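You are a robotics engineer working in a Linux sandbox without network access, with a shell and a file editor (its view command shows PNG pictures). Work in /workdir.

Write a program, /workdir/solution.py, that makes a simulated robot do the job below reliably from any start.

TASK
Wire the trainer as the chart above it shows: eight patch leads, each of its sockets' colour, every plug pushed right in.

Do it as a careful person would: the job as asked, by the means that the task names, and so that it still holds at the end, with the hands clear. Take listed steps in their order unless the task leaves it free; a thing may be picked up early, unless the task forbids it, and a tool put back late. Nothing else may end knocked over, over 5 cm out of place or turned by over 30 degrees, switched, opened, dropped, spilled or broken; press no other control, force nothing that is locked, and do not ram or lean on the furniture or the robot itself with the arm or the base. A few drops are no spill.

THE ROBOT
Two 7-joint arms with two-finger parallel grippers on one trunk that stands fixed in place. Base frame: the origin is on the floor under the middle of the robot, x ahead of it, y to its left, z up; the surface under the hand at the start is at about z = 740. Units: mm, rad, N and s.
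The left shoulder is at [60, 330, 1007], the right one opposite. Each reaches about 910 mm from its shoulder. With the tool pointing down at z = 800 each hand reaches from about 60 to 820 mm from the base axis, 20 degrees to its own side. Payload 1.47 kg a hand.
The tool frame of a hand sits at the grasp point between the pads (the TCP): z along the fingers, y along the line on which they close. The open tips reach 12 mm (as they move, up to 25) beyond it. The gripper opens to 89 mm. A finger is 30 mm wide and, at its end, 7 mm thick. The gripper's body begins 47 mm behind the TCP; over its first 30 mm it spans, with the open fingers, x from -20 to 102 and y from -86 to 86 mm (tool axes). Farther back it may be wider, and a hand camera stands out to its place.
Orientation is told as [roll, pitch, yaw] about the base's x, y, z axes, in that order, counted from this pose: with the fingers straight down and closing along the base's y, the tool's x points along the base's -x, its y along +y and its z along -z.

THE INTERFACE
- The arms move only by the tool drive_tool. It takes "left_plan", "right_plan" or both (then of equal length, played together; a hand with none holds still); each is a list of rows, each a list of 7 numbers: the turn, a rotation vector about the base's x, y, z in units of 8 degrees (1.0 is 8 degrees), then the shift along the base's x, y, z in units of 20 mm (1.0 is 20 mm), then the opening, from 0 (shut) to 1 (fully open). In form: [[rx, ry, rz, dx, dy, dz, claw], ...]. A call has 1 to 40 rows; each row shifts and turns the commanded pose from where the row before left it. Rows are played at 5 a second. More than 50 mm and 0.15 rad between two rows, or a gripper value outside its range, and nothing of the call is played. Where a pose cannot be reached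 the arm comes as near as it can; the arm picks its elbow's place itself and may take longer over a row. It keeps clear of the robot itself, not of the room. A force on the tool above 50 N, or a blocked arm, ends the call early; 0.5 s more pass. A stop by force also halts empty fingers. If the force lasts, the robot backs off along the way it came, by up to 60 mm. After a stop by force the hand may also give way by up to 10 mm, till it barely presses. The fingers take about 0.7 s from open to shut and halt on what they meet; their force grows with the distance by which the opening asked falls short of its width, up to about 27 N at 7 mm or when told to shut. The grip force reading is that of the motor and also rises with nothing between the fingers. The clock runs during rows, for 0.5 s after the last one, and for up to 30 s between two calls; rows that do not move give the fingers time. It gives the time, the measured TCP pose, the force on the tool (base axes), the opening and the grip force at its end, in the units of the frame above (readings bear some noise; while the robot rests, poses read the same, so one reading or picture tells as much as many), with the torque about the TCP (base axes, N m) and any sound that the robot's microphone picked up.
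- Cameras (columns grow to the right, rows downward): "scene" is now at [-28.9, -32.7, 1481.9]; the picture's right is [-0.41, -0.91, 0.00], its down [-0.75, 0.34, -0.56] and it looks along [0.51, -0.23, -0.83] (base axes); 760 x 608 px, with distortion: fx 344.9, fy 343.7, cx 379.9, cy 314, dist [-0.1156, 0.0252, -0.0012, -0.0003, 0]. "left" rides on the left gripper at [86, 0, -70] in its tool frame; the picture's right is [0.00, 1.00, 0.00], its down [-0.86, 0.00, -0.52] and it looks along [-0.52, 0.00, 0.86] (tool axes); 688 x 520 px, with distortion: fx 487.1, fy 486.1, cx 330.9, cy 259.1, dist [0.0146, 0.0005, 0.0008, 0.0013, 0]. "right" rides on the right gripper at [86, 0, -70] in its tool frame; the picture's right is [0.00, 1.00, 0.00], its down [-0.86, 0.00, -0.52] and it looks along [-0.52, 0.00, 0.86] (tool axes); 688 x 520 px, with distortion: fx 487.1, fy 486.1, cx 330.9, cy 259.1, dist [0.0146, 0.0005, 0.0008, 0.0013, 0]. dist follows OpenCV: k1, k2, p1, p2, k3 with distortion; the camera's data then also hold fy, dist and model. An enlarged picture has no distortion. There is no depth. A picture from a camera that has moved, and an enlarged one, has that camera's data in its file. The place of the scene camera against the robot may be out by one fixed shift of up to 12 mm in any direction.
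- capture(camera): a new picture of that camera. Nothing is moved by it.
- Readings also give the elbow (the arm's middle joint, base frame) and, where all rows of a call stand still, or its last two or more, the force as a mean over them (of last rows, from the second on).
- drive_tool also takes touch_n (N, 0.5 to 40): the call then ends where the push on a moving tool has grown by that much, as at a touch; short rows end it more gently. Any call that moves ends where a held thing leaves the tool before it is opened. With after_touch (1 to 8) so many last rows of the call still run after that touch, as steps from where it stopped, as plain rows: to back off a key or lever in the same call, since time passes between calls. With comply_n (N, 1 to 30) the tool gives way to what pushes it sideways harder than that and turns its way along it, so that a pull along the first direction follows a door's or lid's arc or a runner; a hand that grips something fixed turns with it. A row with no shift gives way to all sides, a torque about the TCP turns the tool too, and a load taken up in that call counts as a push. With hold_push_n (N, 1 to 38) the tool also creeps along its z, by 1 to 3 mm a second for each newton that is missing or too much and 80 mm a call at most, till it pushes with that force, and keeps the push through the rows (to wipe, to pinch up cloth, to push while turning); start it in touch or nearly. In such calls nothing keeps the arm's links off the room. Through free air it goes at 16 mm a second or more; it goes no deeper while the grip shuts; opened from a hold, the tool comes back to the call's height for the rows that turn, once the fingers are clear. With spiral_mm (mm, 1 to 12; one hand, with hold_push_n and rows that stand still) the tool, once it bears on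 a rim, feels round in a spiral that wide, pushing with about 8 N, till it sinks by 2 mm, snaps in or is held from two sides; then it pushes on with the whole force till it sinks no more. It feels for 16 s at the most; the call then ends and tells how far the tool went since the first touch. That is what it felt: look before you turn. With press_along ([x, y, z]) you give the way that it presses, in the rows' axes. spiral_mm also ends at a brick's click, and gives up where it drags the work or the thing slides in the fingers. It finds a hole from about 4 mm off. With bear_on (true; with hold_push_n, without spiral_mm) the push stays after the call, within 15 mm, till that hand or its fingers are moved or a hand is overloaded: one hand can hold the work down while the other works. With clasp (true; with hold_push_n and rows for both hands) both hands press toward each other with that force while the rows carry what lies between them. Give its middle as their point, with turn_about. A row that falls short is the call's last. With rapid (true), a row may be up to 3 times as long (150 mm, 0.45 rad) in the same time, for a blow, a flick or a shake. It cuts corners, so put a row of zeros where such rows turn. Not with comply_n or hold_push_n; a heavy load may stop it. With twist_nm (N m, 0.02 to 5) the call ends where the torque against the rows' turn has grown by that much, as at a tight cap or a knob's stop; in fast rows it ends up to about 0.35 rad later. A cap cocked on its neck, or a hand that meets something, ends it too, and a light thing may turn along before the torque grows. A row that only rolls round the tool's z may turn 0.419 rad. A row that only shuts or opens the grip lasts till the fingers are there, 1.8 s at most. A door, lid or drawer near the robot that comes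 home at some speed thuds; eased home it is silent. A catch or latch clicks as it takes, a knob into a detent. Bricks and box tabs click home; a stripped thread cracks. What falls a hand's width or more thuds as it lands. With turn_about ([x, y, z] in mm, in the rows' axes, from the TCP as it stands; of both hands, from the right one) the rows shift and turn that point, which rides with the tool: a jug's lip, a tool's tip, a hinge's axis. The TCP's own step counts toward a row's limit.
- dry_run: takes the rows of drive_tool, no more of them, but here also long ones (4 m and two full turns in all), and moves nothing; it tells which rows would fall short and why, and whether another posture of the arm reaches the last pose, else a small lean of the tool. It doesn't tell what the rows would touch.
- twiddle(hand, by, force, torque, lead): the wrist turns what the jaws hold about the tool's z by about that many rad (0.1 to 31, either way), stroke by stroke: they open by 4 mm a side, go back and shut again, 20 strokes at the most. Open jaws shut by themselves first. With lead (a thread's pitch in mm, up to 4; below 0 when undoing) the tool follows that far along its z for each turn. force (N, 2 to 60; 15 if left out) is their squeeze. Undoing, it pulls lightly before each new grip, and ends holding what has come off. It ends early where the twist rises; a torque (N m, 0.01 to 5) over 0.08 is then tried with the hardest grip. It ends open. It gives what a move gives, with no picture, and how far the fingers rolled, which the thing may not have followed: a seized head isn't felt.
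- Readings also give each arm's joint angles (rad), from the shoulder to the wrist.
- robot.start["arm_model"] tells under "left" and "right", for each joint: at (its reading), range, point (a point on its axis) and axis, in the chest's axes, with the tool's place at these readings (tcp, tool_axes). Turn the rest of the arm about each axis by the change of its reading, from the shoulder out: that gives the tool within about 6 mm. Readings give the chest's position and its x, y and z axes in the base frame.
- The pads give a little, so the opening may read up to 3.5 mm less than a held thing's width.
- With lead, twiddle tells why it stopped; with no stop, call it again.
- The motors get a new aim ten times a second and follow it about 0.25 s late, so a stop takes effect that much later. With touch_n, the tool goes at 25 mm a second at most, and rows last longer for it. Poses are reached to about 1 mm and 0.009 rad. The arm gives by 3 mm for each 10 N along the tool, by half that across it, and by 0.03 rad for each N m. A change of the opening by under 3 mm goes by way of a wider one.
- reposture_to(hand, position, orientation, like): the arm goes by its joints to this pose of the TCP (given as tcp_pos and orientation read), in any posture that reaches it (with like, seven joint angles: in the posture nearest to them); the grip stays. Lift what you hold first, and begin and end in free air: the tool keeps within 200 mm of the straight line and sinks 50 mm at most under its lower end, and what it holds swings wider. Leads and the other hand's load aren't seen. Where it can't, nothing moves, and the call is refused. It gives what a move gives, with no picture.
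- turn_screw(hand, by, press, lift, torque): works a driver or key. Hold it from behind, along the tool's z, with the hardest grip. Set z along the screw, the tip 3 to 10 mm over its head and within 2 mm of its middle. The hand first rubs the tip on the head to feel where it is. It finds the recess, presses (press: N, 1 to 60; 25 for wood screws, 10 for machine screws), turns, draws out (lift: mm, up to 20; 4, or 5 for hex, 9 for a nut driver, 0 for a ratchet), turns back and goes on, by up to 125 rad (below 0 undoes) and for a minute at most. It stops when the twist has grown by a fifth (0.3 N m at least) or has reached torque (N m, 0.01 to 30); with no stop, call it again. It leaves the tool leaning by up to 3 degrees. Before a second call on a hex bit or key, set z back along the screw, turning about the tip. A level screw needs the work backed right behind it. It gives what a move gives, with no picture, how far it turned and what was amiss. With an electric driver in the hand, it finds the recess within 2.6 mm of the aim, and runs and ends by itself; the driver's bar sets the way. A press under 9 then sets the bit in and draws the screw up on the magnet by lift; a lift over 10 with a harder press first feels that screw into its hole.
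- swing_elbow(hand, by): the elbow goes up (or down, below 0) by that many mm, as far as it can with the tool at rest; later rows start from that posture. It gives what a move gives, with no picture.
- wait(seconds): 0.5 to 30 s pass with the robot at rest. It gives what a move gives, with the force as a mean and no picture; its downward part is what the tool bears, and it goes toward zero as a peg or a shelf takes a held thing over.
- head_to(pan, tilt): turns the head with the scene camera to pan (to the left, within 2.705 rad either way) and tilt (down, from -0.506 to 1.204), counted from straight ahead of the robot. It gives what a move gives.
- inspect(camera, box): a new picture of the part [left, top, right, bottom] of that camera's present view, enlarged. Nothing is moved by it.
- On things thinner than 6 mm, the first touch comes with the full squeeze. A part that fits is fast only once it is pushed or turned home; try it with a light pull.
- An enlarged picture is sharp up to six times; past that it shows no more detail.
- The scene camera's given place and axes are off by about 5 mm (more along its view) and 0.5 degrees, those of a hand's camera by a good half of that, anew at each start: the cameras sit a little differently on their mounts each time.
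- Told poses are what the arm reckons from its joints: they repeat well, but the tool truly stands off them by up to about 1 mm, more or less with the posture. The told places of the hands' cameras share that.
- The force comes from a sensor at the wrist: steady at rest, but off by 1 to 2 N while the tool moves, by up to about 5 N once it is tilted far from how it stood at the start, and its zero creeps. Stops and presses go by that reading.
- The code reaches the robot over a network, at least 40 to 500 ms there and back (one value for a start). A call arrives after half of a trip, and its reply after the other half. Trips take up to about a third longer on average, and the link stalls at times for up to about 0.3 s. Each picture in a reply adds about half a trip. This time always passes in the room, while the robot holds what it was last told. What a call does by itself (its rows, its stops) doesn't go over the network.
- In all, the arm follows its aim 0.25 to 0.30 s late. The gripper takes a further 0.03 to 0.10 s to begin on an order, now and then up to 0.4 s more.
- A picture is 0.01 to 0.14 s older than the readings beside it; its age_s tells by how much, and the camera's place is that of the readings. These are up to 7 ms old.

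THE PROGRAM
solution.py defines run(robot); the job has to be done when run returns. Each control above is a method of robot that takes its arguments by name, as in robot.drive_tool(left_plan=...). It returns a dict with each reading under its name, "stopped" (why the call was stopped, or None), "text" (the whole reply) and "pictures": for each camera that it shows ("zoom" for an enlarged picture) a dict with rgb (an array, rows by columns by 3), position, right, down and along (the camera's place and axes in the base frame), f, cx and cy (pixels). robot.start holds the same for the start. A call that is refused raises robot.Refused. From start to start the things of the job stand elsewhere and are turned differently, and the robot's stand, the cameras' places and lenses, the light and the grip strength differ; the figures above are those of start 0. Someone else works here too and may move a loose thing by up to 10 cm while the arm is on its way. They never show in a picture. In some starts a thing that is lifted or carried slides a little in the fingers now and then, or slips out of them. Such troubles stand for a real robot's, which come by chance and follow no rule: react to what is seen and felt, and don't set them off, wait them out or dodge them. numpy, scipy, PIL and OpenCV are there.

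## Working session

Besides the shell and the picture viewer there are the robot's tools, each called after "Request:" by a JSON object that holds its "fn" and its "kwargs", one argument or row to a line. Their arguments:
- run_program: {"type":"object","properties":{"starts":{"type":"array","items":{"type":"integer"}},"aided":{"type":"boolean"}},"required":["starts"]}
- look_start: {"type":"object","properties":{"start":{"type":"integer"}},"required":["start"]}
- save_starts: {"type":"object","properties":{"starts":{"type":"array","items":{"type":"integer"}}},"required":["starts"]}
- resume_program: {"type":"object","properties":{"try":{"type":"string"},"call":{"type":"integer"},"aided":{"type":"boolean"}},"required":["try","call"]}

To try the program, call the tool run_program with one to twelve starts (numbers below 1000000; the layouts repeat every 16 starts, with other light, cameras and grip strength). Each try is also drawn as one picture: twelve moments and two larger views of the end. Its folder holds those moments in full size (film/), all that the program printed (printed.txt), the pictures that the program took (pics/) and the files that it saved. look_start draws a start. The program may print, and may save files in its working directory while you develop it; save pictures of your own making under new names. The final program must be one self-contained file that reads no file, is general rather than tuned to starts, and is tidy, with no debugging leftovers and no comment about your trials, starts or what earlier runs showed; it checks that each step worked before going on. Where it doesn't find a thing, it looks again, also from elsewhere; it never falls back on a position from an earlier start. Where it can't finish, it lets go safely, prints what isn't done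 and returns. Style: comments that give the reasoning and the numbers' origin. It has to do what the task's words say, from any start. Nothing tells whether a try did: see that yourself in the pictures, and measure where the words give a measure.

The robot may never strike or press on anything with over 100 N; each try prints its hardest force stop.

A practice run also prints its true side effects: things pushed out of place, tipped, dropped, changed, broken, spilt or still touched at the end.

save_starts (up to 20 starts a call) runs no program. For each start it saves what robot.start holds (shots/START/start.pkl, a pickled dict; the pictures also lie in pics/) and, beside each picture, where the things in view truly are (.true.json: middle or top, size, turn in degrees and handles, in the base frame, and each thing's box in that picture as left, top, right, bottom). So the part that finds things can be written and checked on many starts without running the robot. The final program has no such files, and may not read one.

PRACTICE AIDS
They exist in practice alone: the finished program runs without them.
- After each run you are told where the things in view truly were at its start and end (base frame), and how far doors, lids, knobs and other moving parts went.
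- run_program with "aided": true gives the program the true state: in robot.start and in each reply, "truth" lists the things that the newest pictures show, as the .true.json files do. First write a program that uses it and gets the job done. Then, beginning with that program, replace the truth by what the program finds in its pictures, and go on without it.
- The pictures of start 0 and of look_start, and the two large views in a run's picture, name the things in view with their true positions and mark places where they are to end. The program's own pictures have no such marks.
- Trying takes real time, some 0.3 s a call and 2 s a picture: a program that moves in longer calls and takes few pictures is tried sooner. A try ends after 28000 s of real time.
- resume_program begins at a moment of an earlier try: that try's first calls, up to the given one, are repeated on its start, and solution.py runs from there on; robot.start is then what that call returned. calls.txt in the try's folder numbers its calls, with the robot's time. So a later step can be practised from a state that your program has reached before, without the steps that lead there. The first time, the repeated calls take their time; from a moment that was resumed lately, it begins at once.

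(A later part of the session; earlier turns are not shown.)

```bash
cd /workdir; sed -n 600,866p src/60_job.py
```

```text
    def probe(self, way, hops):
        """Feel for the socket at each of the offsets in turn. Returns the one at which the pin went in.
        The pin is lifted between tries, since sliding it over the face turns the plug in the fingers."""
        for hop in hops:
            if self.feel(way, hop) > 4.5:
                return hop
            self.go(way.hand, [way.pose(self.held, 9, *hop)], 40)
        return None

    def push(self, way, hop, zero):
        """Push the plug on in steps, till it has snapped in and bears well over the 10 N that this takes,
        or bears 24 N, or something stands on the face. Returns whether it does: the pin, if it hasn't gone
        on at all by then, or the fingers' corners, where the hold was short or they have slid along the
        plug. The arm yields sideways under the load, which would wedge the pin, so each step takes back what it
        has yielded; much of that gets a step of its own."""
        rig, hand, on_face = self.rig, way.hand, False
        tip = first = self.tip(way)
        aim = np.r_[tip[0], hop]
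        for _ in range(10):
            off = np.clip(hop - tip[1:], -2, 2)
            aim += np.r_[4 * (np.linalg.norm(off) < 1.6), 0.8 * off]
            if not rig.drive(hand, [way.pose(self.held, -aim[0], *aim[1:])], 12):
                break
            tip, load, snapped = self.tip(way), (rig.force(hand) - zero) @ way.out, "snap" in rig.sounds
            DEV_log("stage", "snap" in rig.sounds, aim, tip, "F", np.array([-way.out, way.back, way.aside]) @ (rig.force(hand) - zero))  # DEV
            on_face = tip[0] > PIN_LEN + 4.3 + self.grip.behind - GRIP_BEHIND or load > 24 and tip[0] < first[0] + 2 and not snapped
            if on_face or load > (14 if snapped else 24):
                break
        rig.drive(hand, [way.pose(self.held, -self.tip(way)[0], *hop)], 25)
        DEV_log("push", "snap" in rig.sounds, self.tip(way), "F", np.array([-way.out, way.back, way.aside]) @ (rig.force(hand) - zero))  # DEV
        return on_face

    def hold_anew(self, way, hop):
        """With the pin in the socket and the fingers open: take the plug where it is usually held. One that
        is only half in may have sagged, and is then sought further down the face."""
        rig, hand, depth = self.rig, way.hand, min(self.tip(way)[0], PIN_LEN - 1)
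        self.held, self.grip = Plug(self.held.colour, self.held.at(self.grip.behind - GRIP_BEHIND), self.held.pin), USUAL
        for sag in (0, 6):
            if sag:
                rig.grip(hand, RELEASE + 5)
            self.go(hand, [shifted(way.pose(self.held, -depth, *hop), self.bench.way(-sag * FACE_UP))], 20)
            rig.grip(hand, 0)
            if self.holding(hand):
                break
        self.check_hold(hand)

    def seat(self, way, hop, zero):
        """Push a plug whose pin has found the socket right in, and let go. Where the fingers meet the face
        first, they take a fresh hold further back."""
        rig, hand, short = self.rig, way.hand, self.grip.behind < GRIP_BEHIND
        for count in range(5):
            on_face, snapped = self.push(way, hop, zero), "snap" in rig.sounds
            if on_face and not snapped and count == 0 and not short:
                break       # the pin may be beside the socket, so the plug mustn't be let go
            rig.grip(hand, RELEASE)
            DEV_truth(self, way)  # DEV
            if snapped and (not on_face or count > 0):
                return
            self.hold_anew(way, hop)
        raise Setback("the plug didn't snap into the %s" % socket_name(way.socket))

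    def plug_in(self, way):
        """Find the socket with the pin, and seat the plug. The socket takes a pin from a little under 2 mm off.
        After a miss, or with a short hold, the plug is measured anew, and tried round about."""
        searches = [[(1.8, 0), (-1.8, 0), (0, 1.8), (0, -1.8)], [(2.2, 2.2), (-2.2, -2.2), (2.2, -2.2), (-2.2, 2.2)]]
        self.line_up(way)
        for hops in [[], *searches] if self.grip.behind == GRIP_BEHIND else searches:
            if hops:
                self.gauge(way)
                self.line_up(way)
            self.rig.sounds, zero = self.rig.sounds.replace("snap", ""), self.rig.force(way.hand)
            hop = self.probe(way, [(0, 0)] + hops)
            if hop:
                return self.seat(way, hop, zero)
        raise Setback("the pin didn't go into the %s" % socket_name(way.socket))

    def insert(self, way):
        """From the entry: put the held plug right in and let go, or else bring it back there."""
        rig, hand = self.rig, way.hand
        try:
            self.plug_in(way)
        except Setback:
            self.missed.append(way)
            if self.holding(hand):
                self.go(hand, [way.pose(self.held, 12), way.standoff(self.held), way.entry()], 60)
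            elif self.tip(way)[0] > 0:
                self.left_in = way
            raise
        self.set_plugged(self.plugged | {way.socket})
        self.report("The %s has its plug" % socket_name(way.socket))
        seen, clear = way.way_out(rig.aim[hand])
        self.go(hand, [seen], 90)
        rig.look(hand)  # DEV
        self.go(hand, [clear], 130, opening=OPEN)

    def plan_unplugging(self, way):
        return self.rig.plan(way.hand, [*way.in_and_out(usual_hold(None))[::-1], way.entry()], keep=30)

    def unplug(self, way, plan):
        """Come to a socket by its way out, and bring its plug to the entry."""
        rig, hand = self.rig, way.hand
        self.begin(hand)
        self.grip = USUAL._replace(behind=GRIP_BEHIND - 1)      # taken blind, it counts as a short hold
        self.held, rig.trail = usual_hold(self.colours[way.socket], self.grip), []
        way.hole = self.near.get(hand, self.bench).point(SOCKETS[way.socket])
        rig.grip(hand, RELEASE + 4)
        if not rig.travel(hand, plan.first, plan.costs):
            raise Setback("no way to the %s" % socket_name(way.socket))
        seated = way.pose(self.held, 1 - PIN_LEN)
        self.go(hand, [way.way_out(seated)[0], seated], 25, touch_n=5.0)
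        rig.grip(hand, 0)
        if 11.2 < rig.width(hand) < 14:
            rig.drive(hand, [way.pose(self.held, 12)], 20)
        DEV_log("unplug", rig.width(hand), self.tip(way), rig.sounds[-80:])  # DEV
        if self.tip(way)[0] > 0 or not self.holding(hand):
            rig.grip(hand, RELEASE)
            raise Setback("no plug could be pulled from the %s" % socket_name(way.socket))
        self.set_plugged(self.plugged - {way.socket})
        self.report("The plug is drawn from the %s again" % socket_name(way.socket))
        self.go(hand, [way.standoff(self.held), way.entry()], 60)

    def insert_again(self, lead):
        """A plug that was lost on its way in may have stuck there half way."""
        way, self.left_in = self.left_in, None
        self.unplug(way, self.plan_unplugging(way))
        self.insert(way)

    def check_sockets(self):
        """Look down on the trainer, and strike off the sockets that have lost their plug: those whose
        place is bare from each of two sides."""
        rig, lost, seen = self.rig, set(self.plugged), set()
        rig.sounds = ""
        for aside in (40, -40):
            for hand in self.hands() if lost else ():
                self.begin(hand)
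                # The fingers hide what lies beyond the middle of the picture.
                view = rig.look_at(hand, self.bench.point([50, aside, FACE_Z]), 400, (15, 25, 5))
                if view:
                    fingers, plugs = hull_mask(view, view.fingers), {s: seated_plug(self.bench, s) for s in lost}
                    DEV_log("sockets", " ".join("%d:%.2f" % (s, coloured(view, p, COLOURS)) for s, p in plugs.items()))  # DEV
                    shown = {s for s, p in plugs.items() if view.shows(p.at(25), 10) and not view.sample(fingers, p.rims()[None]).any()}
                    lost -= {s for s in shown if coloured(view, plugs[s], COLOURS) > 0.45}
                    seen |= shown
                    break
        self.set_plugged(self.plugged - (lost & seen))

    # ---- a lead's first end ----

    def plan_lead(self, lead, plug, way, seconds):
        """Plan to lift a lead by this lying plug, lay the other one where it can be taken to the
        second socket, and go into the first. Returns the best Laying, or None."""
        bench = self.bench
        # Lifted from over it, the other plug leaves the bench without a swing; but the reach may be too short for that.
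        mate = (self.litter.joined(bench, plug)[1] + [plug])[0]
        for inward in (0, 70, 140):
            lift = lifting_poses(bench, plug, mate.face - bench.way([inward, 0, 0]))
            plan = self.plan_taking(way.hand, plug, USUAL, lift) if lift else Plan.none(way.hand)
            if plan.cost < 6:
                return self.plan_laying(lead, plan, lift, way, seconds, self.litter.without(bench, plug))
        return None

    def plan_laying(self, lead, plan, lift, way, seconds, litter):
        """The best Laying that goes on from a plan whose last poses, `lift`, hang a lead from the hand, or None."""
        bench, best = self.bench, None
        # The hanging plug is lower than the trainer and its cords, so it goes round the corner.
        x = bench.local(plan.pose[0])[0]
        round_corner = [shifted(plan.pose, bench.way([-150 - x, 0, 0]))] if x > -110 else []
        plan = self.rig.extend(plan, round_corner)
        for cost, free in self.lanes(lead, way, litter):
            if best and cost > best.cost - 0.5 or plan.cost == np.inf:
                break
            # If it can't be taken from there by the usual grip, it will cost a change of grip.
            cost += min(6, *(self.plan_carrying(free, second, way.socket).cost + (second.hand != way.hand)
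                             for second in seconds)) / 3
            # The plug is headed halfway between the wall and the way it will point in the socket, if it
            # can be: from there the hand swivels to the socket without putting a curl in the cord.
            for heading in HEADINGS:
                pin = way.heading(heading)
                lay = laying_poses(bench, free, pin) + [hanging_pose(bench, way.ready(free), pin, READY)]
                whole = self.rig.link(self.rig.extend(plan, lay), way.plan, free.at(PLUG_LEN))
                total = cost + whole.cost / 2 + 0.8 * (heading != HEADINGS[0])
                if whole.cost < 9 and (best is None or total < best.cost):
                    best = Laying(total, whole, lift, round_corner + lay[:1], lay[1:], free)
                if whole.cost < 2:
                    break
        return best

    def loose_plugs(self, lead):
        """The plugs of a lead's colour that belong to no plugged lead, in one part of the bench after
        another. The side of its socket comes first."""
        # The fingers hide what lies beyond the middle of a picture, so each search is from other places.
        side, (dx, dy) = np.sign(SOCKETS[lead.lower, 1]), self.rig.rng.uniform(-45, 45, 2) * (lead.setbacks > 0)
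        spots = [(x + dx, (y + dy) * side)
                 for x, y in ((-40, 290), (130, 330), (-150, 330), (-130, 0), (30, 520), (-110, -230), (100, -330))]
        if lead.free:       # a lead was on its way to the socket
            spots.insert(0, (-140, (SOCKETS[lead.lower, 1] + self.bench.local(lead.free.face)[1]) / 2))
        for spot in spots:
            found = self.survey(spot)[1]
            for other in self.waiting(lead.colour):
                if not any(other.free.matches(p) for p in self.litter.plugs):
                    self.find_free_plug(other)
            found = [p for p in found if p.colour == lead.colour and p.outline > 0.55 and not self.owned(p)]
            if found:
                yield sorted(found, key=self.awkwardness)

    def awkwardness(self, plug):
        """A lead whose other plug is free too lies on top. Those near the sockets go first, as that
        clears the strip where free plugs are laid."""
        x, y = self.bench.local(plug.face)[:2]
        return (6 * (1 - plug.outline) + 2 * self.failures(plug) + abs(y) / 200 + max(0, x + 100) / 100
                + sum(min(crowding(mate)[0], 60) / 25 for mate in self.litter.joined(self.bench, plug)[1][:1]))

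    def choose_laying(self, lead, plugs, ways, seconds):
        """The best way to begin a lead by one of these plugs, as (plug, grip, way in, Laying), or None."""
        best = (np.inf, None)
        options = [(self.awkwardness(plug) + cost + way.cost / 2, plug, grip, way)
                   for plug in plugs if self.failures(plug) < 3 for cost, grip in self.grips(plug) for way in ways]
        for cost, plug, grip, way in sorted(options, key=lambda o: o[0]):
            laying = cost < best[0] - 1.5 and self.plan_lead(lead, plug, way, seconds)
            if laying and cost + laying.cost / 2 < best[0]:
                best = (cost + laying.cost / 2, (plug, grip, way, laying))
        return best[1]

    def bring_out(self, plugs, usable):
        """None of these plugs can be taken as it lies: move one to a place at which it can, else to any."""
        return (any(self.move_plug(plug, self.places(plug), test) for test in (usable, bool) for plug in plugs)
                or any(self.pull_cord(plug, plug.face, self.places(plug)) for plug in plugs))

    def first_end(self, lead):
        ways, seconds = self.ways_in(lead.lower), self.ways_in(lead.upper)
        for found in self.loose_plugs(lead):
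            choice = self.choose_laying(lead, found, ways, seconds)
            if choice:
                break
            if self.bring_out(found, lambda place: any(self.plan_lead(lead, place, way, seconds) for way in ways)):
                raise Setback("a lead had to be moved first")
        else:
            raise Setback("no %s lead could be taken" % lead.colour)
        plug, grip, way, laying = choice
        DEV_log("lay", self.bench.local(plug.face), round(laying.cost, 1), self.bench.local(laying.free.face), laying.free.pin, "heading", laying.lay[0][1] @ usual_hold(None).pin)  # DEV
        self.take(plug, grip, laying.plan)
        self.carry(way.hand, plug, laying.lift)
        self.litter = self.litter.without(self.bench, plug)
        self.lay_and_insert(lead, way, laying)

    def lay_and_insert(self, lead, way, laying):
        """With a lead hanging from the hand: lay its free plug down, and put the held one in."""
        lead.free, lead.laid_after = laying.free, lead.setbacks
        self.begun = [other for other in self.begun if other is not lead] + [lead]
        self.go(way.hand, laying.over, 150, gently=True)
        self.go(way.hand, laying.lay, 110)
        self.check_hold(way.hand)
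        self.litter.add(self.bench, laying.free)
        self.rig.swivel(way.plan, laying.free.at(PLUG_LEN))
        self.insert(way)
        # Before anything else is laid beside it, it is noted where the free plug came to lie.
        if self.next_lead() is not lead:
            self.find_free_plug(lead)

    # ---- a lead's second end ----

    def find_free_plug(self, lead):
        """Note where the free plug of a lead with one plug in lies. False if it isn't found.

        Other plugs of its colour may lie near it. It is one that wasn't known as a loose lead's, to
        which the cord can be traced from the socket, and near where it should be. Waiting leads of the
```

```bash
cd /workdir; cat src/55_plans.py; cat tmp/t44.py
```

```text
# The fingers meet a plug at 60 degrees: steeper, the gripper would touch the trainer's face when
# the plug is in; flatter, the camera would touch the bench when it is picked up.
SLANT = 60.0
GRIP_BEHIND = 19.0      # the fingertip's middle behind the plug's face: 6 mm spare at the socket
OPEN, NARROW = 26.0, 18.5       # openings that fit between a lead's two plugs, and beside another lead
RELEASE = 17.0          # the opening that fits between sockets
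CAGE = 13.7             # the opening in which a 13 mm plug lies free but can't turn
HANG = 287.0            # how far a plug is lifted when the lead's other pin leaves the bench
ARC = 26.0              # the cord arcs out of a level plug, and hangs this far behind its tail
READY = 150.0           # the height at which the hand has room to swivel over the bench
HEADINGS = (45, 0, 90)  # of a held plug as its lead is laid, in degrees from the wall
LOWER_ORDER = (11, 12, 13, 14, 15, 10, 9, 8)
PATIENCE = 16           # setbacks after which a lead is given up
DRAG = 70.0             # a plug dragged by a little more than its length lies in line with the pull

# How the fingers take a lying plug: at what angle to its pin, how far turned about the upright
# (180: with the camera over the pin), how far behind its face, and how wide open.
Grip = namedtuple("Grip", "slant twist behind opening", defaults=(SLANT, 0, GRIP_BEHIND, OPEN))
USUAL = Grip()
# Slants, twists and places along the plug. For a socket it has to sit in the fingers as usual. A steeper
# grip keeps the camera well off the cord, and can be changed to that. Just to move a plug any will do.
USUAL_GRIPS = ([SLANT], [0], [GRIP_BEHIND])
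STEEP_GRIPS = ((90, 75), (0, -18, 18, -35, 35), [GRIP_BEHIND])
ANY_GRIPS = ((90, 75, 105, 60, 120), (0, -18, 18, -35, 35, 180, 162, 198), (GRIP_BEHIND, 8, -2, 28))


def skew(grip):
    """By how much the closing fingers turn the plug, as they bring it square to themselves."""
    return (grip.twist + 90) % 180 - 90


def squared(grip):
    return grip._replace(twist=grip.twist - skew(grip))


def grasp_pose(plug, bench, grip=USUAL):
    """The tool's pose round a lying plug, with the lowest corner of its pads on the bench."""
    axes = turn(UP, grip.twist) @ hold_frame(plug.pin * [1, 1, 0], UP, grip.slant)
    tip = plug.at(grip.behind)
    tip[2] = bench.origin[2] + PAD_CORNER[0] * abs(axes[2, 0])
    return tip - PAD_CORNER[2] * axes[:, 2], axes


def bite(grip):
    """The length of a plug's body that the pads get between them. Leaning, they reach down to its
    middle only near their lowest corner."""
    lean = np.cos(np.radians(grip.slant))
    toward = np.array([max(-15, 15 - BODY_R / max(abs(lean), 0.01)), 15])
    ends = grip.behind + toward * np.copysign(1, lean) * np.cos(np.radians(grip.twist))
    return np.ptp(np.clip(ends, 0, BODY_LEN + 3))


def askew(grip):
    """Whether the pads get too short a hold on a plug to bring it square to themselves."""
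    return skew(grip) != 0 and bite(grip) < 20


def crowding(plug, grip=USUAL):
    """The square mm of cords, and of other plugs, where the fingers come down and close."""
    if plug.around is None:
        return 0.0, 0.0
    lean, half = np.cos(np.radians(grip.slant)), int(grip.opening / 2 + 8.5)      # a finger is 7 mm thick
    # Counted toward the pads' lowest corner, beyond which a leaning finger overhangs the bench.
    toward, aside = np.meshgrid(np.arange(-15, 16 + 12 * abs(lean)), np.arange(-half, half + 1.0))
    behind = toward * np.copysign(1, lean)
    c, s = np.cos(np.radians(grip.twist)), np.sin(np.radians(grip.twist))
    cells = tuple(np.rint([grip.behind + c * behind + s * aside, c * aside - s * behind]).astype(int) + AROUND)
    # Away from that corner the fingers slope up over a cord that lies flat.
    weight = np.where((15 - toward) * abs(lean) < 5, 1.0, 0.4)
    return float((plug.around[0][cells] * weight).sum()), float(plug.around[1][cells].sum())


def hover_pose(grasp):
    """From here the camera sees the plug ahead of the fingertips."""
    return grasp[0] + 16 * UP - 80 * grasp[1][:, 2], grasp[1]


def shifted(pose, shift):
    return pose[0] + shift, pose[1]


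def camera_room(bench, plug, socket):
    """How far to the side of the cord that arcs out of a socket the camera comes down, when its
    free plug is taken by the usual grip. Pressed down, the arc would shove the plug away."""
    position, axes = grasp_pose(plug, bench)
    fingers, camera = bench.local([position, position + axes @ Arm.CAMERA])[:, 1] - SOCKETS[socket, 1]
    return camera * np.sign(fingers)


def swing(bench, pin, goal):
    """The turn about the upright, in degrees, from one heading of a plug to another. Of two ways
    that are nearly as long it is the one by which the pin points away from the trainer, since by
    the other a plugged cord winds round the fingers."""
    first, last = (np.degrees(np.arctan2(-p @ bench.axes[:, 1], -p @ bench.axes[:, 0])) for p in (pin, goal))
    return last - first if abs(last - first) < 235 else (last - first + 180) % 360 - 180


def moving_poses(bench, plug, grip, place, last):
    """Lift a plug, carry it over and lower it till it is nearly at its place, with the hand as for the grip `last`."""
    lifted = shifted(grasp_pose(plug, bench, grip), 60 * UP - 15 * plug.pin)
    target = grasp_pose(place, bench, last)
    over = shifted(target, 60 * UP)
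    halfway = (lifted[0] + over[0]) / 2, turn(UP, (swing(bench, plug.pin, place.pin) - skew(grip)) / 2) @ lifted[1]
    return [lifted, halfway, over, shifted(target, 16 * UP)]


def lifting_poses(bench, plug, over):
    """Lift a lead by this plug: straight up at first, since the pin may be next to the trainer's side,
    then to over a point. A plug under the chart's corner is first drawn back from there."""
    grasp, pin = grasp_pose(plug, bench), usual_hold(None).at(-PIN_LEN)
    for back in (15, 45, 75, 105):
        poses = [shifted(grasp, height * UP - back * plug.pin) for height in ((170,) if back == 15 else (35, 170))]
        poses += [hanging_pose(bench, over, plug.pin, HANG + h) for h in (-60, 30)]
        path = line_of_poses(shifted(poses[-3], -60 * UP), poses[-3]) + line_of_poses(*poses[-3:-1]) + poses[-1:]
        if bench.gap(np.array([position + axes @ pin for position, axes in path])).min() > 8:
            return poses
    return None


def hanging_pose(bench, below, pin, height):
    """The tool's pose that holds a plug level along `pin`, with its cord hanging over a point."""
    return shifted(grasp_pose(Plug(None, below + (ARC + PLUG_LEN) * pin, pin), bench), height * UP)


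def laying_poses(bench, free, pin):
    """With the held plug along `pin`: lower the hanging one and drag it till it lies as `free`.
    Held 180 mm high, the cord is just taut 145 mm from the lying plug's tail."""
    touch = free.at(-PIN_LEN - DRAG)
    return [hanging_pose(bench, touch, pin, HANG + 30), hanging_pose(bench, touch, pin, HANG - 10),
            hanging_pose(bench, free.at(PLUG_LEN + 145), pin, 180)]


def lead_line(bench, socket, free):
    """About where a lead with one plug in lies: straight out from its socket, then round to the free plug."""
    root, tail = bench.point([-105, SOCKETS[socket, 1], 0]), free.at(PLUG_LEN)
    corner = bench.point([bench.local(tail)[0] - 10, SOCKETS[socket, 1], 0])
    t = np.linspace(0, 1, 24)[:, None]
    return np.vstack([(1 - t) ** 2 * root + 2 * t * (1 - t) * corner + t ** 2 * tail, free.at(np.arange(34, -16, -8))])


def nearest(points, others):
    """For each point, the distance to the nearest of the others."""
    return np.linalg.norm(points[:, None] - others, axis=2).min(1, initial=np.inf)


def as_held(plug, pose):
    """A plug in the axes of the tool."""
    return Plug(plug.colour, (plug.face - pose[0]) @ pose[1], plug.pin @ pose[1])


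def usual_hold(colour, grip=USUAL):
    """The plug in the tool's axes after a grip. The hand's camera shows it 1.4 mm nearer to the
    fingertips than its measures alone would put it."""
    plug = Plug(colour, (BODY_R - 1.4) * UP, [1, 0, 0])
    return as_held(plug, grasp_pose(plug, Bench(np.zeros(3), 0), squared(grip)))


def slant_of(held):
    return np.degrees(np.arctan2(-held.pin[0], held.pin[2]))


def pin_pose(held, tip, pin, back):
    """The tool's pose that puts the held plug's pin tip at a point, pointing along `pin`."""
    squaring = Rotation.from_rotvec(np.cross(held.pin, unit(held.pin * [1, 0, 1]))).as_matrix()
    axes = hold_frame(pin, back, slant_of(held)) @ squaring
    return tip - axes @ held.at(-PIN_LEN), axes


class WayIn:
    """How a hand comes to a socket: it leans over the face toward `back`, which is
    `azimuth` degrees from up the slope toward the left."""

    def __init__(self, bench, hand, socket, azimuth):
        self.bench, self.hand, self.socket, self.azimuth = bench, hand, socket, azimuth
        self.hole, self.out = bench.point(SOCKETS[socket]), bench.way(FACE_N)
        self.back = bench.way(turn(FACE_N, azimuth) @ FACE_UP)
        self.aside = np.cross(self.out, self.back)
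        self.plan, self.cost = None, 0.0        # the arm's plan, from the entry in and out again

    def pose(self, held, out, back=0.0, aside=0.0):
        """The tool's pose with the pin's tip so many mm from the socket's mouth."""
        return pin_pose(held, self.hole + out * self.out + back * self.back + aside * self.aside,
                        -self.out, self.back)

    def standoff(self, held, aside=0.0):
        """Here the camera sees the socket past the plug, and bare face behind the plug."""
        return self.pose(held, 25, 42, aside + (0 if self.socket < 8 else -8 * np.sign(self.azimuth)))

    def entry(self):
        """Where the way in begins: above the plugs that are in, and the arcs of their cords."""
        held = usual_hold(None)
        position, axes = self.standoff(held)
        height = self.bench.local(position + axes @ held.at(-PIN_LEN))[2]
        return position + self.bench.way([-40, 0, (192 if self.socket < 8 else 130) - height]), axes

    def ready(self, plug):
        """Before the hand swivels to the entry, it holds its plug level in front of the trainer,
        between the socket and a lying plug."""
        x, y, _ = self.bench.local(plug.at(PLUG_LEN))
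        return self.bench.point([min(x, -150), (2 * SOCKETS[self.socket, 1] + y) / 3, 0])

    def heading(self, degrees):
        """A level direction, turned from the wall toward the way that the fingers will point at the socket."""
        return self.bench.way(turn(UP, -np.sign(self.azimuth) * degrees)[:, 0])

    def way_out(self, pose):
        """Back along the fingers to where the plug can be seen, then clear of the cords."""
        seen = shifted(pose, -55 * pose[1][:, 2])
        return [seen, shifted(seen, 35 * self.back + 35 * self.out + 45 * UP)]

    def in_and_out(self, held):
        seated = self.pose(held, -PIN_LEN)
        return [self.standoff(held), seated, *self.way_out(seated)]

    def room(self, plugged):
        """How far the opening fingers stay from the plugs in other sockets."""
        if not plugged:
            return np.inf
        heights = np.arange(0, PLUG_LEN + 1, 3.0)
        position, axes = self.pose(usual_hold(None), -PIN_LEN)
        x, y, z = ((self.bench.point(SOCKETS[list(plugged), None] + heights[:, None] * FACE_N) - position) @ axes).T
        # Half the gripper's width along the tool, from pictures: pad, finger, its joint, knuckles.
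        half = RELEASE / 2 + np.interp(z, [-47, -30, -20, -16, 7, 9], [42, 20, 20, 13.5, 13.5, 7])
        gaps = np.array([np.abs(x) - np.where(z > -47, 15, 20), np.abs(y) - half, z - PAD_CORNER[2]])
        radius = np.interp(heights, [BODY_LEN, PLUG_LEN], [BODY_R, TAIL_R])[:, None]
        return (np.linalg.norm(np.maximum(gaps, 0), axis=0) - radius).min()


class Litter:
    """What the newest pictures showed lying on the bench: a map for each colour, and the plugs."""

    CELL = 2.0

    def __init__(self):
        self.corner = np.array([BENCH_FRONT - 30, -660.0])
        x, y = np.meshgrid(np.arange(self.corner[0], BENCH_BACK, self.CELL),
                           np.arange(self.corner[1], -self.corner[1], self.CELL), indexing="ij")
        self.cells = np.stack([x, y, np.full_like(x, 3.0)], -1)
        self.maps = {colour: np.zeros(x.shape, bool) for colour in COLOURS}
        self.plugs = []

    def note(self, view, bench, plugged):
        """Take in a picture. Returns the plugs that it shows."""
        free = 1 - hidden_mask(view, bench, plugged)
        free[[0, -1]] = free[:, [0, -1]] = 0
        plane = bench.point(self.cells)
        seen = (view.sample(free, plane) > 0) & (np.linalg.norm(plane - view.eye, axis=2) < 700)
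        for colour, chance in view.colours().items():
            self.maps[colour][seen] = view.sample(chance, plane)[seen] > 0.25
        found = lying_plugs(view, bench, plugged)
        for plug in found:
            plug.around = surroundings(view, plug, found)
        self.plugs = found + [p for p in self.plugs
                              if not seen[self.index(bench, p.at(np.array([-5, 20, 45])))].all()
                              and all(np.linalg.norm(p.at(15) - q.at(15)) > 12 for q in found)]
        return found

    def index(self, bench, points):
        k = np.rint((bench.local(points)[..., :2] - self.corner) / self.CELL).astype(int)
        return tuple(np.moveaxis(np.clip(k, 0, np.array(self.cells.shape[:2]) - 1), -1, 0))

    def joined(self, bench, plug):
        """The cells that its colour runs on to from a plug, and the other plugs there, nearest first."""
        # Grown by a cell or two, a cord is still in one piece where another one crosses it.
        parts = ndimage.label(ndimage.binary_dilation(self.maps[plug.colour], iterations=2))[0]
        mine = np.isin(parts, parts[self.index(bench, plug.at(np.arange(5, 40, 5)))]) & (parts > 0)
        others = [p for p in self.plugs if p.colour == plug.colour and mine[self.index(bench, p.at(15))]
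                  and np.linalg.norm(p.at(15) - plug.at(15)) > 12]
        return mine, sorted(others, key=lambda p: np.linalg.norm(p.face - plug.face))

    def without(self, bench, plug, mates=1):
        """The litter as it will be once a plug's lead is lifted, with `mates` more plugs on the bench."""
        (cells, others), rest = self.joined(bench, plug), copy.copy(self)
        # More plugs than that mean that another lead touches this one, and can't be told from it.
        if len(others) <= mates:
            rest.maps = {**self.maps, plug.colour: self.maps[plug.colour] & ~cells}
        rest.plugs = [p for p in self.plugs if p not in others[:mates] and not p.matches(plug)]
        return rest

    def add(self, bench, plug):
        """Enter a plug that has been laid down but not yet seen."""
        self.maps[plug.colour][self.index(bench, plug.at(np.arange(-PIN_LEN, 100, self.CELL)))] = True

    def room(self, colours=COLOURS):
        """For each cell, the distance to the nearest lead."""
        return cv2.distanceTransform(1 - np.any([self.maps[c] for c in colours], axis=0).astype(np.uint8),
                                     cv2.DIST_L2, 3).clip(0, 500) * self.CELL


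exec(open('/workdir/tmp/t43.py').read().split('ims=[]')[0])
ims=[]
for i in np.flatnonzero(k>1):
    o=out[i]; print(o['run'],o['st'],o['n'],o['socket'],round(o['tan'],2),[(int(a),float(round(b,1)),round(c)) for a,b,c in o['stages']])
    im=cv2.resize(o['patch'][50:240,55:245,::-1],(270,270),interpolation=cv2.INTER_CUBIC); im=np.clip(im*(230/np.percentile(im,97)),0,255).astype(np.uint8); cv2.putText(im,f"{o['run']}:{o['st']} s{o['socket']} {k[i]}",(2,12),0,0.45,(255,0,255),1); ims.append(im)
while len(ims)%7: ims.append(ims[0]*0)
cv2.imwrite('/workdir/tmp/a.png',np.vstack([np.hstack(ims[i:i+7]) for i in range(0,len(ims),7)]))
pre=np.array([max([s[2] for s in o['stages'] if not s[0]]) for o in out]); at=np.array([[s[2] for s in o['stages'] if s[0]][0] for o in out])
print(np.percentile(pre,[50,90,95,99]),np.percentile(at,[50,90,95,99]))
```

```bash
cd /workdir; cat src/45_plugs.py; cat src/00_head.py
```

```text
class Plug:
    """A plug: its colour, the middle of its body's front face and the way its pin points."""

    def __init__(self, colour, face, pin, outline=1.0):
        self.colour, self.face, self.pin = colour, np.array(face, float), unit(pin)
        self.outline = outline      # share of its outline that the picture showed clearly
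        self.around = None          # maps of the cords and the other plugs that lie beside it

    def at(self, behind):
        return self.face - np.multiply.outer(behind, self.pin)

    def matches(self, other, within=12.0):
        """Whether two sightings are of the same plug. Neighbours lie at least 13 mm apart."""
        return (self.colour == other.colour and self.pin @ other.pin > 0.9
                and np.linalg.norm(self.at(15) - other.at(15)) < within)

    def turned(self, degrees, behind):
        """The plug swung round on the bench, about a point of its axis."""
        pin = turn(UP, degrees) @ self.pin
        return Plug(self.colour, self.at(behind) + behind * pin, pin)

    def rims(self):
        """Points on the rims of body and cone; the plug's outline is their hull."""
        t = np.linspace(0, 2 * np.pi, 20, endpoint=False)[:, None]
        side = unit(np.cross(self.pin, [0.01, 0.02, 1]))
        ring = np.cos(t) * side + np.sin(t) * np.cross(side, self.pin)
        return np.vstack([self.at(0) + BODY_R * ring, self.at(BODY_LEN) + BODY_R * ring,
                          self.at(PLUG_LEN) + TAIL_R * ring])


def seated_plug(bench, socket, colour=None):
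    return Plug(colour, bench.point(SOCKETS[socket]), bench.way(-FACE_N))


def coloured(view, plug, colours):
    """The share of a plug's body that has one of these colours in a picture. Its front half is left
    out, since a socket's ring would show there."""
    side = unit(np.cross(plug.pin, plug.face - view.eye))
    points = plug.at(np.arange(18.0, BODY_LEN, 2))[:, None] + np.arange(-4, 5, 2)[:, None] * side
    return view.sample(np.max([view.colours()[c] for c in colours], axis=0), points).mean()


def fit_plug(view, place, x, spread, reaches=(3.5, 2.0, 1.5)):
    """Fit the outline of the plug place(x) to its colour's edges. x is held to its first value
    within `spread`; `reaches` (mm) is how far edges are sought in each round. Returns x and the plug."""
    first = x = np.array(x, float)
    plug = place(x)
    chance = view.colours()[plug.colour]
    scale = view.K[0, 0] / ((plug.at(15) - view.eye) @ view.axes[:, 2])      # pixels to the mm
    for reach in reaches:
        uv = view.project(place(x).rims())
        hull = cv2.convexHull(uv.astype(np.float32), returnPoints=False)[:, 0]
        sides = uv[np.roll(hull, -1)] - uv[hull]
        ends = np.r_[0, np.cumsum(np.linalg.norm(sides, axis=1))]
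        along = (np.arange(80) + 0.5) / 80 * ends[-1]
        k = np.searchsorted(ends, along) - 1
        share = ((along - ends[k]) / (ends[k + 1] - ends[k]))[:, None]

        def outline(x):
            uv = view.project(place(x).rims())
            return uv[hull[k]] * (1 - share) + uv[np.roll(hull, -1)[k]] * share

        spots = outline(x)
        normal = unit(sides[k][:, ::-1] * [1, -1])
        normal *= np.sign(((spots - spots.mean(0)) * normal).sum(1))[:, None]
        t = np.linspace(-1, 1, 29) * max(reach * scale, 3.0)
        profile = cv2.remap(chance, *(spots[:, None] + t[:, None] * normal[:, None]).astype(np.float32)
                            .transpose(2, 0, 1), cv2.INTER_LINEAR)
        # Only stretches with the colour inside and none outside count: the cord, or another
        # plug of the same colour, spoils the rest.
        clean = (profile[:, :3].min(1) > 0.55) & (profile[:, -3:].max(1) < 0.35)
        edge = t[0] + (t[1] - t[0]) * (np.clip(2 * profile - 0.5, 0, 1).sum(1) - 0.5)
        found = spots + edge[:, None] * normal

        def misfit(v):
            # The last unknown widens the outline all round, as blur does to a patch of colour.
            off = (((outline(v[:-1]) - found) * normal).sum(1) + v[-1]) / max(0.4 * scale, 0.7)
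            return np.r_[off * clean, (v[:-1] - first) / spread, v[-1] / 0.5]

        fit = least_squares(misfit, np.r_[x, 0], loss="soft_l1", max_nfev=12)
        x = fit.x[:-1]
    plug = place(x)
    plug.outline = (clean & (np.abs(fit.fun[:80]) < 2)).mean()
    return x, plug


def hull_mask(view, solids):
    """The pixels covered by convex solids, each given by its corners."""
    mask = np.zeros(view.rgb.shape[:2], np.uint8)
    for corners in solids:
        corners = corners[(corners - view.eye) @ view.axes[:, 2] > 5]
        if len(corners) > 2:
            cv2.fillConvexPoly(mask, cv2.convexHull(view.project(corners).astype(np.int32)), 1)
    return mask


def hidden_mask(view, bench, plugged):
    """Where a picture doesn't show the bench top: trainer, plugs in it, chart and own fingers."""
    profile = [(BOX_FRONT, 0), (BOX_FRONT, 23), (68, BOX_TOP), (BOX_BACK, BOX_TOP), (BOX_BACK, 0)]
    solids = [bench.point([(x, y, z) for x, z in profile for y in np.linspace(-BOX_SIDE, BOX_SIDE, 9)]),
              bench.point([CHART_FOOT + u * CHART_UP + [0, y, 0] for u in np.linspace(0, 330, 9)
                           for y in np.linspace(-CHART_SIDE, CHART_SIDE, 9)])]
    solids += [seated_plug(bench, s).rims() for s in plugged]
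    return hull_mask(view, solids + view.fingers)


class Flat:
    """A picture laid out flat on a plane at some height over the bench, in squares of 1 mm."""

    ANGLES = np.radians(np.arange(0, 360, 7.5))
    MARGIN = 45

    def __init__(self, view, bench, plugged, height):
        x, y = np.meshgrid(np.arange(BENCH_FRONT - 40, BENCH_BACK, 1.0), np.arange(-650, 650, 1.0), indexing="ij")
        self.points = bench.point(np.stack([x, y, np.full_like(x, height)], -1))
        self.uv = view.project(self.points).astype(np.float32)
        self.free = 1 - hidden_mask(view, bench, plugged)

    def of(self, image):
        return cv2.remap(image * self.free, self.uv[..., 0], self.uv[..., 1], cv2.INTER_LINEAR)

    def match(self, flat, cells, parts):
        """Score a pattern at these cells, for each of the ANGLES. Its parts are (points, weight), with
        points given as mm behind the cell and mm to the side."""
        points = np.array([p for part, _ in parts for p in part], float)
        weights = np.concatenate([[w / len(part)] * len(part) for part, w in parts])
        ways = np.column_stack([np.cos(self.ANGLES), np.sin(self.ANGLES)])[:, None]
        offsets = np.rint(-points[:, :1] * ways + points[:, 1:] * ways[..., ::-1] * [-1, 1]).astype(int) + self.MARGIN
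        flat = np.pad(flat, self.MARGIN)
        return np.array([flat[cells[:, :1] + o[:, 0], cells[:, 1:] + o[:, 1]] @ weights for o in offsets])


def lying_plugs(view, bench, plugged, colours=COLOURS):
    """The plugs that lie on the bench in a picture."""
    plane, plugs = Flat(view, bench, plugged, BODY_R), []
    # A plug seen from above, from the middle of its body: body and cone, and round about it.
    # What differs between its two ends tells which way it points.
    body = [(a, s) for a in range(-14, 15, 4) for s in (-4, 0, 4)]
    rear = [(a, s) for a in (18, 21) for s in (-2, 2)] + [(a, 0) for a in (24, 27, 30)]
    beside = [(a, s) for a in range(-13, 15, 5) for s in (-11, 11)]
    bare = [(-22, s) for s in (-4, 0, 4)] + [(-25, 0), (-28, 0)] + [(a, s) for a in (25, 29) for s in (-7, 7)]
    for colour in colours:
        flat = plane.of(view.colours()[colour])
        thick = cv2.blur(flat, (7, 7)) > 0.7        # a cord alone is too thin for this
        cells = np.argwhere(thick[::2, ::2]) * 2
        if not 0 < len(cells) < 20000:
            continue
        score = plane.match(flat, cells, ((body, 0.7), (rear, 0.3), (beside, -0.3), (bare, -0.3)))
        best, taken = score.max(0), []
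        for k in np.argsort(-best):
            if best[k] < 0.6:
                break
            middle = plane.points[tuple(cells[k])]
            if any(np.linalg.norm(p.at(np.arange(-4, 44, 3.0)) - middle, axis=1).min() < 9.5 for p in taken):
                continue

            def place(v):
                pin = bench.way([np.cos(v[2]), np.sin(v[2]), 0])
                return Plug(colour, middle + [v[0], v[1], 0] + pin * BODY_LEN / 2, pin)

            taken.append(fit_plug(view, place, [0, 0, plane.ANGLES[score[:, k].argmax()]], [3, 3, 0.15])[1])
        # One that hangs over the edge may look much like one that lies beyond it.
        plugs += [p for p in taken if p.outline > 0.4 and bench.local(p.at(BODY_LEN))[0] > BENCH_FRONT]
    return plugs


def bare_cords(view, bench, plugged, colour, near):
    """Straight stretches of cord with room for a finger on each side, the nearest to a point first.
    Each is given as a plug whose face is the stretch's middle."""
    plane, found = Flat(view, bench, plugged, CORD_R), []
    own, every = plane.of(view.colours()[colour]), plane.of(np.max(list(view.colours().values()), axis=0))
    x, y, _ = np.moveaxis(bench.local(plane.points), -1, 0)
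    # The loops of finished leads hang over the bench up to 70 mm from the trainer.
    cells = np.argwhere((own > 0.5) & (x > BENCH_FRONT + 8) & ((x < BOX_FRONT - 70) | (np.abs(y) > BOX_SIDE + 25))
                        & (np.linalg.norm(plane.points - near, axis=2) < 220))
    if not len(cells):
        return found
    line = plane.match(own, cells, [([(a, 0) for a in range(-12, 13, 2)], 1.0)])
    sides = plane.match(every, cells, [([(a, side * s) for a in range(-16, 17, 4) for s in (6, 9, 12, 15, 18)
                                         for side in (-1, 1)], 1.0)])
    score = np.where(line > 0.5, line - 8 * sides, -np.inf)
    points = plane.points[tuple(cells.T)]
    for k in np.argsort(np.linalg.norm(points - near, axis=1) / 60 - score.max(0)):
        if score[:, k].max() > 0 and all(np.linalg.norm(points[k] - p.face) > 20 for p in found):
            angle = plane.ANGLES[score[:, k].argmax()]
            found.append(Plug(colour, points[k], bench.way([np.cos(angle), np.sin(angle), 0])))
    return found


def surroundings(view, plug, others):
    """Two maps in squares of 1 mm, with a lying plug's face in the middle: of everything that the
    picture shows of leads beside it, and of what among that stands as high as a plug."""
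    own = cv2.dilate(hull_mask(view, [plug.rims()]), np.ones((3, 3), np.uint8),
                     iterations=int(np.ceil(1.5 * view.K[0, 0] / np.linalg.norm(plug.face - view.eye))))
    other = np.max([chance * (1 - own) if colour == plug.colour else chance
                    for colour, chance in view.colours().items()], axis=0)
    steps = np.arange(-AROUND, AROUND + 1.0)
    points = plug.at(steps)[:, None] + steps[:, None] * np.cross(UP, plug.pin)
    leads = view.sample(other, points - 2 * UP)
    # Even two cords side by side are under 7 mm wide. Pins have no colour, and are added.
    high = cv2.morphologyEx((leads > 0.5).astype(np.uint8), cv2.MORPH_OPEN, cv2.getStructuringElement(cv2.MORPH_ELLIPSE, (7, 7)))
    for pin in (p.at(np.arange(-PIN_LEN, 0, 2)) for p in others if p is not plug):
        high |= np.linalg.norm(points[:, :, None] - pin, axis=3).min(2) < 2.5
    return leads, high


def cord_misfits(view, plug, others, least=CORD_LEN / 2):
    """For each of the other plugs, how badly the picture fits with a cord from this plug's tail to theirs
    that looks at least so long: under 10 for one in plain sight, and 99 at the most.

    The best track is sought in steps of 4 mm, over pixels and 32 headings. A step costs where the colour is
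    missing, less so if another lead may cover it there, and for a sharp bend: that is what it would take
    to get on to another cord where two cross."""
    own, every = view.colours()[plug.colour], np.max(list(view.colours().values()), axis=0)
    miss = 1 - np.maximum(np.minimum(1.3 * own, 1), 0.75 * cv2.dilate(every - own, np.ones((3, 3))))
    cells = np.argwhere((cv2.erode(miss, np.ones((5, 5))) < 0.6) & (cv2.dilate(own, np.ones((25, 25))) > 0.5)) + 10
    miss = np.pad(miss, 10, constant_values=1)
    index = np.full(miss.shape, len(cells))
    index[tuple(cells.T)] = np.arange(len(cells))
    step = min(4 * view.K[0, 0] / abs((plug.face - view.eye) @ view.axes[:, 2]), 9)
    ways = np.column_stack([np.sin(np.arange(32) * np.pi / 16), np.cos(np.arange(32) * np.pi / 16)])
    back = [tuple(np.moveaxis(cells - np.rint(share * step * ways).astype(int)[:, None], -1, 0)) for share in (0, 0.5, 1)]
    toll, before = miss[back[0]] + miss[back[1]], index[back[2]] + (len(cells) + 1) * np.arange(32)[:, None]

    def at_tail(plug, outward):
        tail, cone = view.project(plug.at(np.array([PLUG_LEN, PLUG_LEN - 4])))[:, ::-1]
        way = (tail - cone) * outward / step
        return (6 * (np.linalg.norm(way) - ways @ way)[:, None]
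                + 1.5 * (np.linalg.norm(cells - 10 - tail, axis=1) / step) ** 2).astype(np.float32)

    costs, best = at_tail(plug, 1), np.inf
    for length in np.arange(4, 1.15 * CORD_LEN, 4):     # a raised cord looks longer
        costs = np.pad(costs, ((0, 0), (0, 1)), constant_values=np.inf)
        for headings, price in ((1, 0.15), (1, 0.75), (2, 2.5)):
            costs = np.minimum(costs, np.minimum(np.roll(costs, headings, 0), np.roll(costs, -headings, 0)) + np.float32(price))
        costs = toll + costs.take(before)
        best = np.minimum(best, costs) if length > least else best
    return [(best + at_tail(other, -1)).min(initial=99) for other in others]


def cord_overhead(view):
    """Whether a cord runs out of a picture over the camera, where it may hook on. That is across the middle
    of the picture's edge on the gripper's side, and within 60 mm, where a cord looks 25 pixels wide."""
    edge = np.max(list(colour_maps(view.rgb, 0.02).values()), axis=0)[-6:].mean(0)
    return (edge[len(edge) // 5:-len(edge) // 5] > 0.5).sum() > 25


def gripped_plug(view, pose, likely):
    """How a plug sits in the fingers (tool axes), or None if it can't be made out. `likely` gives
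    its place along its own axis, which the camera can't tell, as it sees the plug nearly end-on.

    Two arcs show on the hand's side: the rim of the body's face, as the first sharp edge beyond the
    body, and the end of the tail, which is lighter than the cone below it."""
    back, side = np.cross(likely.pin, [0, 1, 0]), np.array([0, 1.0, 0])
    image = cv2.GaussianBlur(view.rgb.astype(np.float32), (0, 0), 0.8)
    shifts, asides, t = np.arange(-10, 10, 0.1), np.arange(-6, 6.1, 0.25), np.linspace(-0.9, 0.9, 15)[:, None]

    def arcs(behind, radius, asides):
        points = (likely.at(behind) + radius * (np.cos(t) * back + np.sin(t) * side)
                  + shifts[:, None, None, None] * back + asides[:, None, None] * side)
        return view.sample(image, pose[0] + points.reshape(len(shifts), -1, 3) @ pose[1].T).reshape(points.shape)

    def step(values, reach):
        return np.roll(values, -reach, 0) - np.roll(values, reach, 0)

    rims = np.percentile(np.linalg.norm(step(arcs(0, BODY_R, asides), 4), axis=3), 35, axis=2)[5:-5]
    # The plug is seldom more than 3 mm off its usual place; an edge further off is more often a shadow.
    rims *= np.exp(-(asides / 8) ** 2)
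    rim = rims.max(1)
    likelier = rim * np.exp(-(shifts[5:-5] / 5) ** 2)
    peaks = np.flatnonzero((rim == ndimage.maximum_filter1d(rim, 15)) & (likelier > max(18, 0.3 * likelier.max())))
    if not len(peaks):
        return None
    front, aside = shifts[5 + peaks[0]], asides[rims[peaks[0]].argmax()]
    # Now and then the pads hold it askew, turned about their hold 27 mm behind its face.
    aside *= abs(aside) > 1.1
    tail_aside = aside * (1 - PLUG_LEN / 27)
    light = np.log(arcs(PLUG_LEN, TAIL_R, tail_aside + asides[np.abs(asides) < 1.6]).max(3) + 10).mean(2)
    # Taking off the broad change leaves the sharp one, without the shading of the cone.
    end = (step(light, 9) / 3 - step(light, 3))[10:-10].max(1)
    end *= np.exp(-((shifts[10:-10] + 0.5 * front) / 7) ** 2)
    rear = shifts[10 + end.argmax()] if end.max() > 0.02 else 0.0
    DEV["grip"] = front, asides[rims[peaks[0]].argmax()], rear, rim[peaks[0]]  # DEV
    DEV_log("gripped", "front %.1f (%.0f) rear %.1f (%.3f) aside %.1f" % (front, rim[peaks[0]], rear, end.max(), aside))  # DEV
    face = likely.face + front * back + aside * side
    return Plug(likely.colour, face, face - likely.at(PLUG_LEN) - rear * back - tail_aside * side)


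def plug_at_hand(view, likely):
    """A lying plug that is between the fingers or near them, about where `likely` is. None if it can't be
    made out. It is seen from behind and in their shadow, so its edges are poor; instead each way it may lie
    is scored by the colour at points just inside its outline, less that at points just outside."""
    def ring(behind, radius, angles):
        return [(behind - 20, radius * np.sin(a), radius * np.cos(a)) for a in np.radians(angles)]

    inside = ring(5, 4, (-60, 0, 60)) + ring(15, 5, (-90, 90)) + ring(29, 5.2, (-110, -90, 90, 110)) + ring(36, 3.2, (-120, -90, 90, 120))
    outside = (ring(0, 8, (-60, 0, 60)) + ring(15, 8, (-90, 90))
               + ring(31, 7.2, (-140, -120, 120, 140)) + ring(38, 5, (-130, -110, 110, 130)))
    tries = np.array(list(itertools.product(range(-40, 31, 2), range(-10, 11), range(-24, 25, 6))))      # ahead, aside, degrees
    across, chance = np.cross(UP, likely.pin), colour_maps(view.rgb, 0.02)[likely.colour]
    pins = Rotation.from_euler("z", tries[:, 2:], degrees=True).apply(likely.pin)
    middles = likely.at(20 - tries[:, 0]) + tries[:, 1:2] * across
    frames = np.stack([-pins, np.cross(UP, pins), np.broadcast_to(UP, pins.shape)], 1)
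    within, without = (view.sample(chance, middles[:, None] + np.array(points) @ frames).mean(1) for points in (inside, outside))
    score = within - without - np.abs(tries) @ [0.002, 0.004, 0.002]
    ahead, aside, degrees = np.average(tries, 0, np.exp((score - score.max()) / 0.02))
    DEV["score"] = score.max(), (ahead, aside, degrees)  # DEV
    DEV_log("at hand %.1f %.1f %.0f score %.2f" % (ahead, aside, degrees, score.max()))  # DEV
    found = Plug(likely.colour, likely.at(-ahead) + aside * across, likely.pin).turned(degrees, 20)
    return found if score.max() > 0.55 else None


"""Wire a PLC trainer with eight patch leads, as the chart above it shows.

The trainer is found by its grid of sockets and the chart is read by its lines. Each lead is lifted by one
plug, which goes into the lower socket, while the other is laid on the bench; from there that one is later
taken to the upper socket. A plug counts as in when it has snapped and bears a push. Every step is checked
by picture, force or the fingers' opening; after a setback the hands get clear and look again.
Lengths are in mm and forces in N. A pose is a position and a matrix whose columns are the tool's axes."""
```

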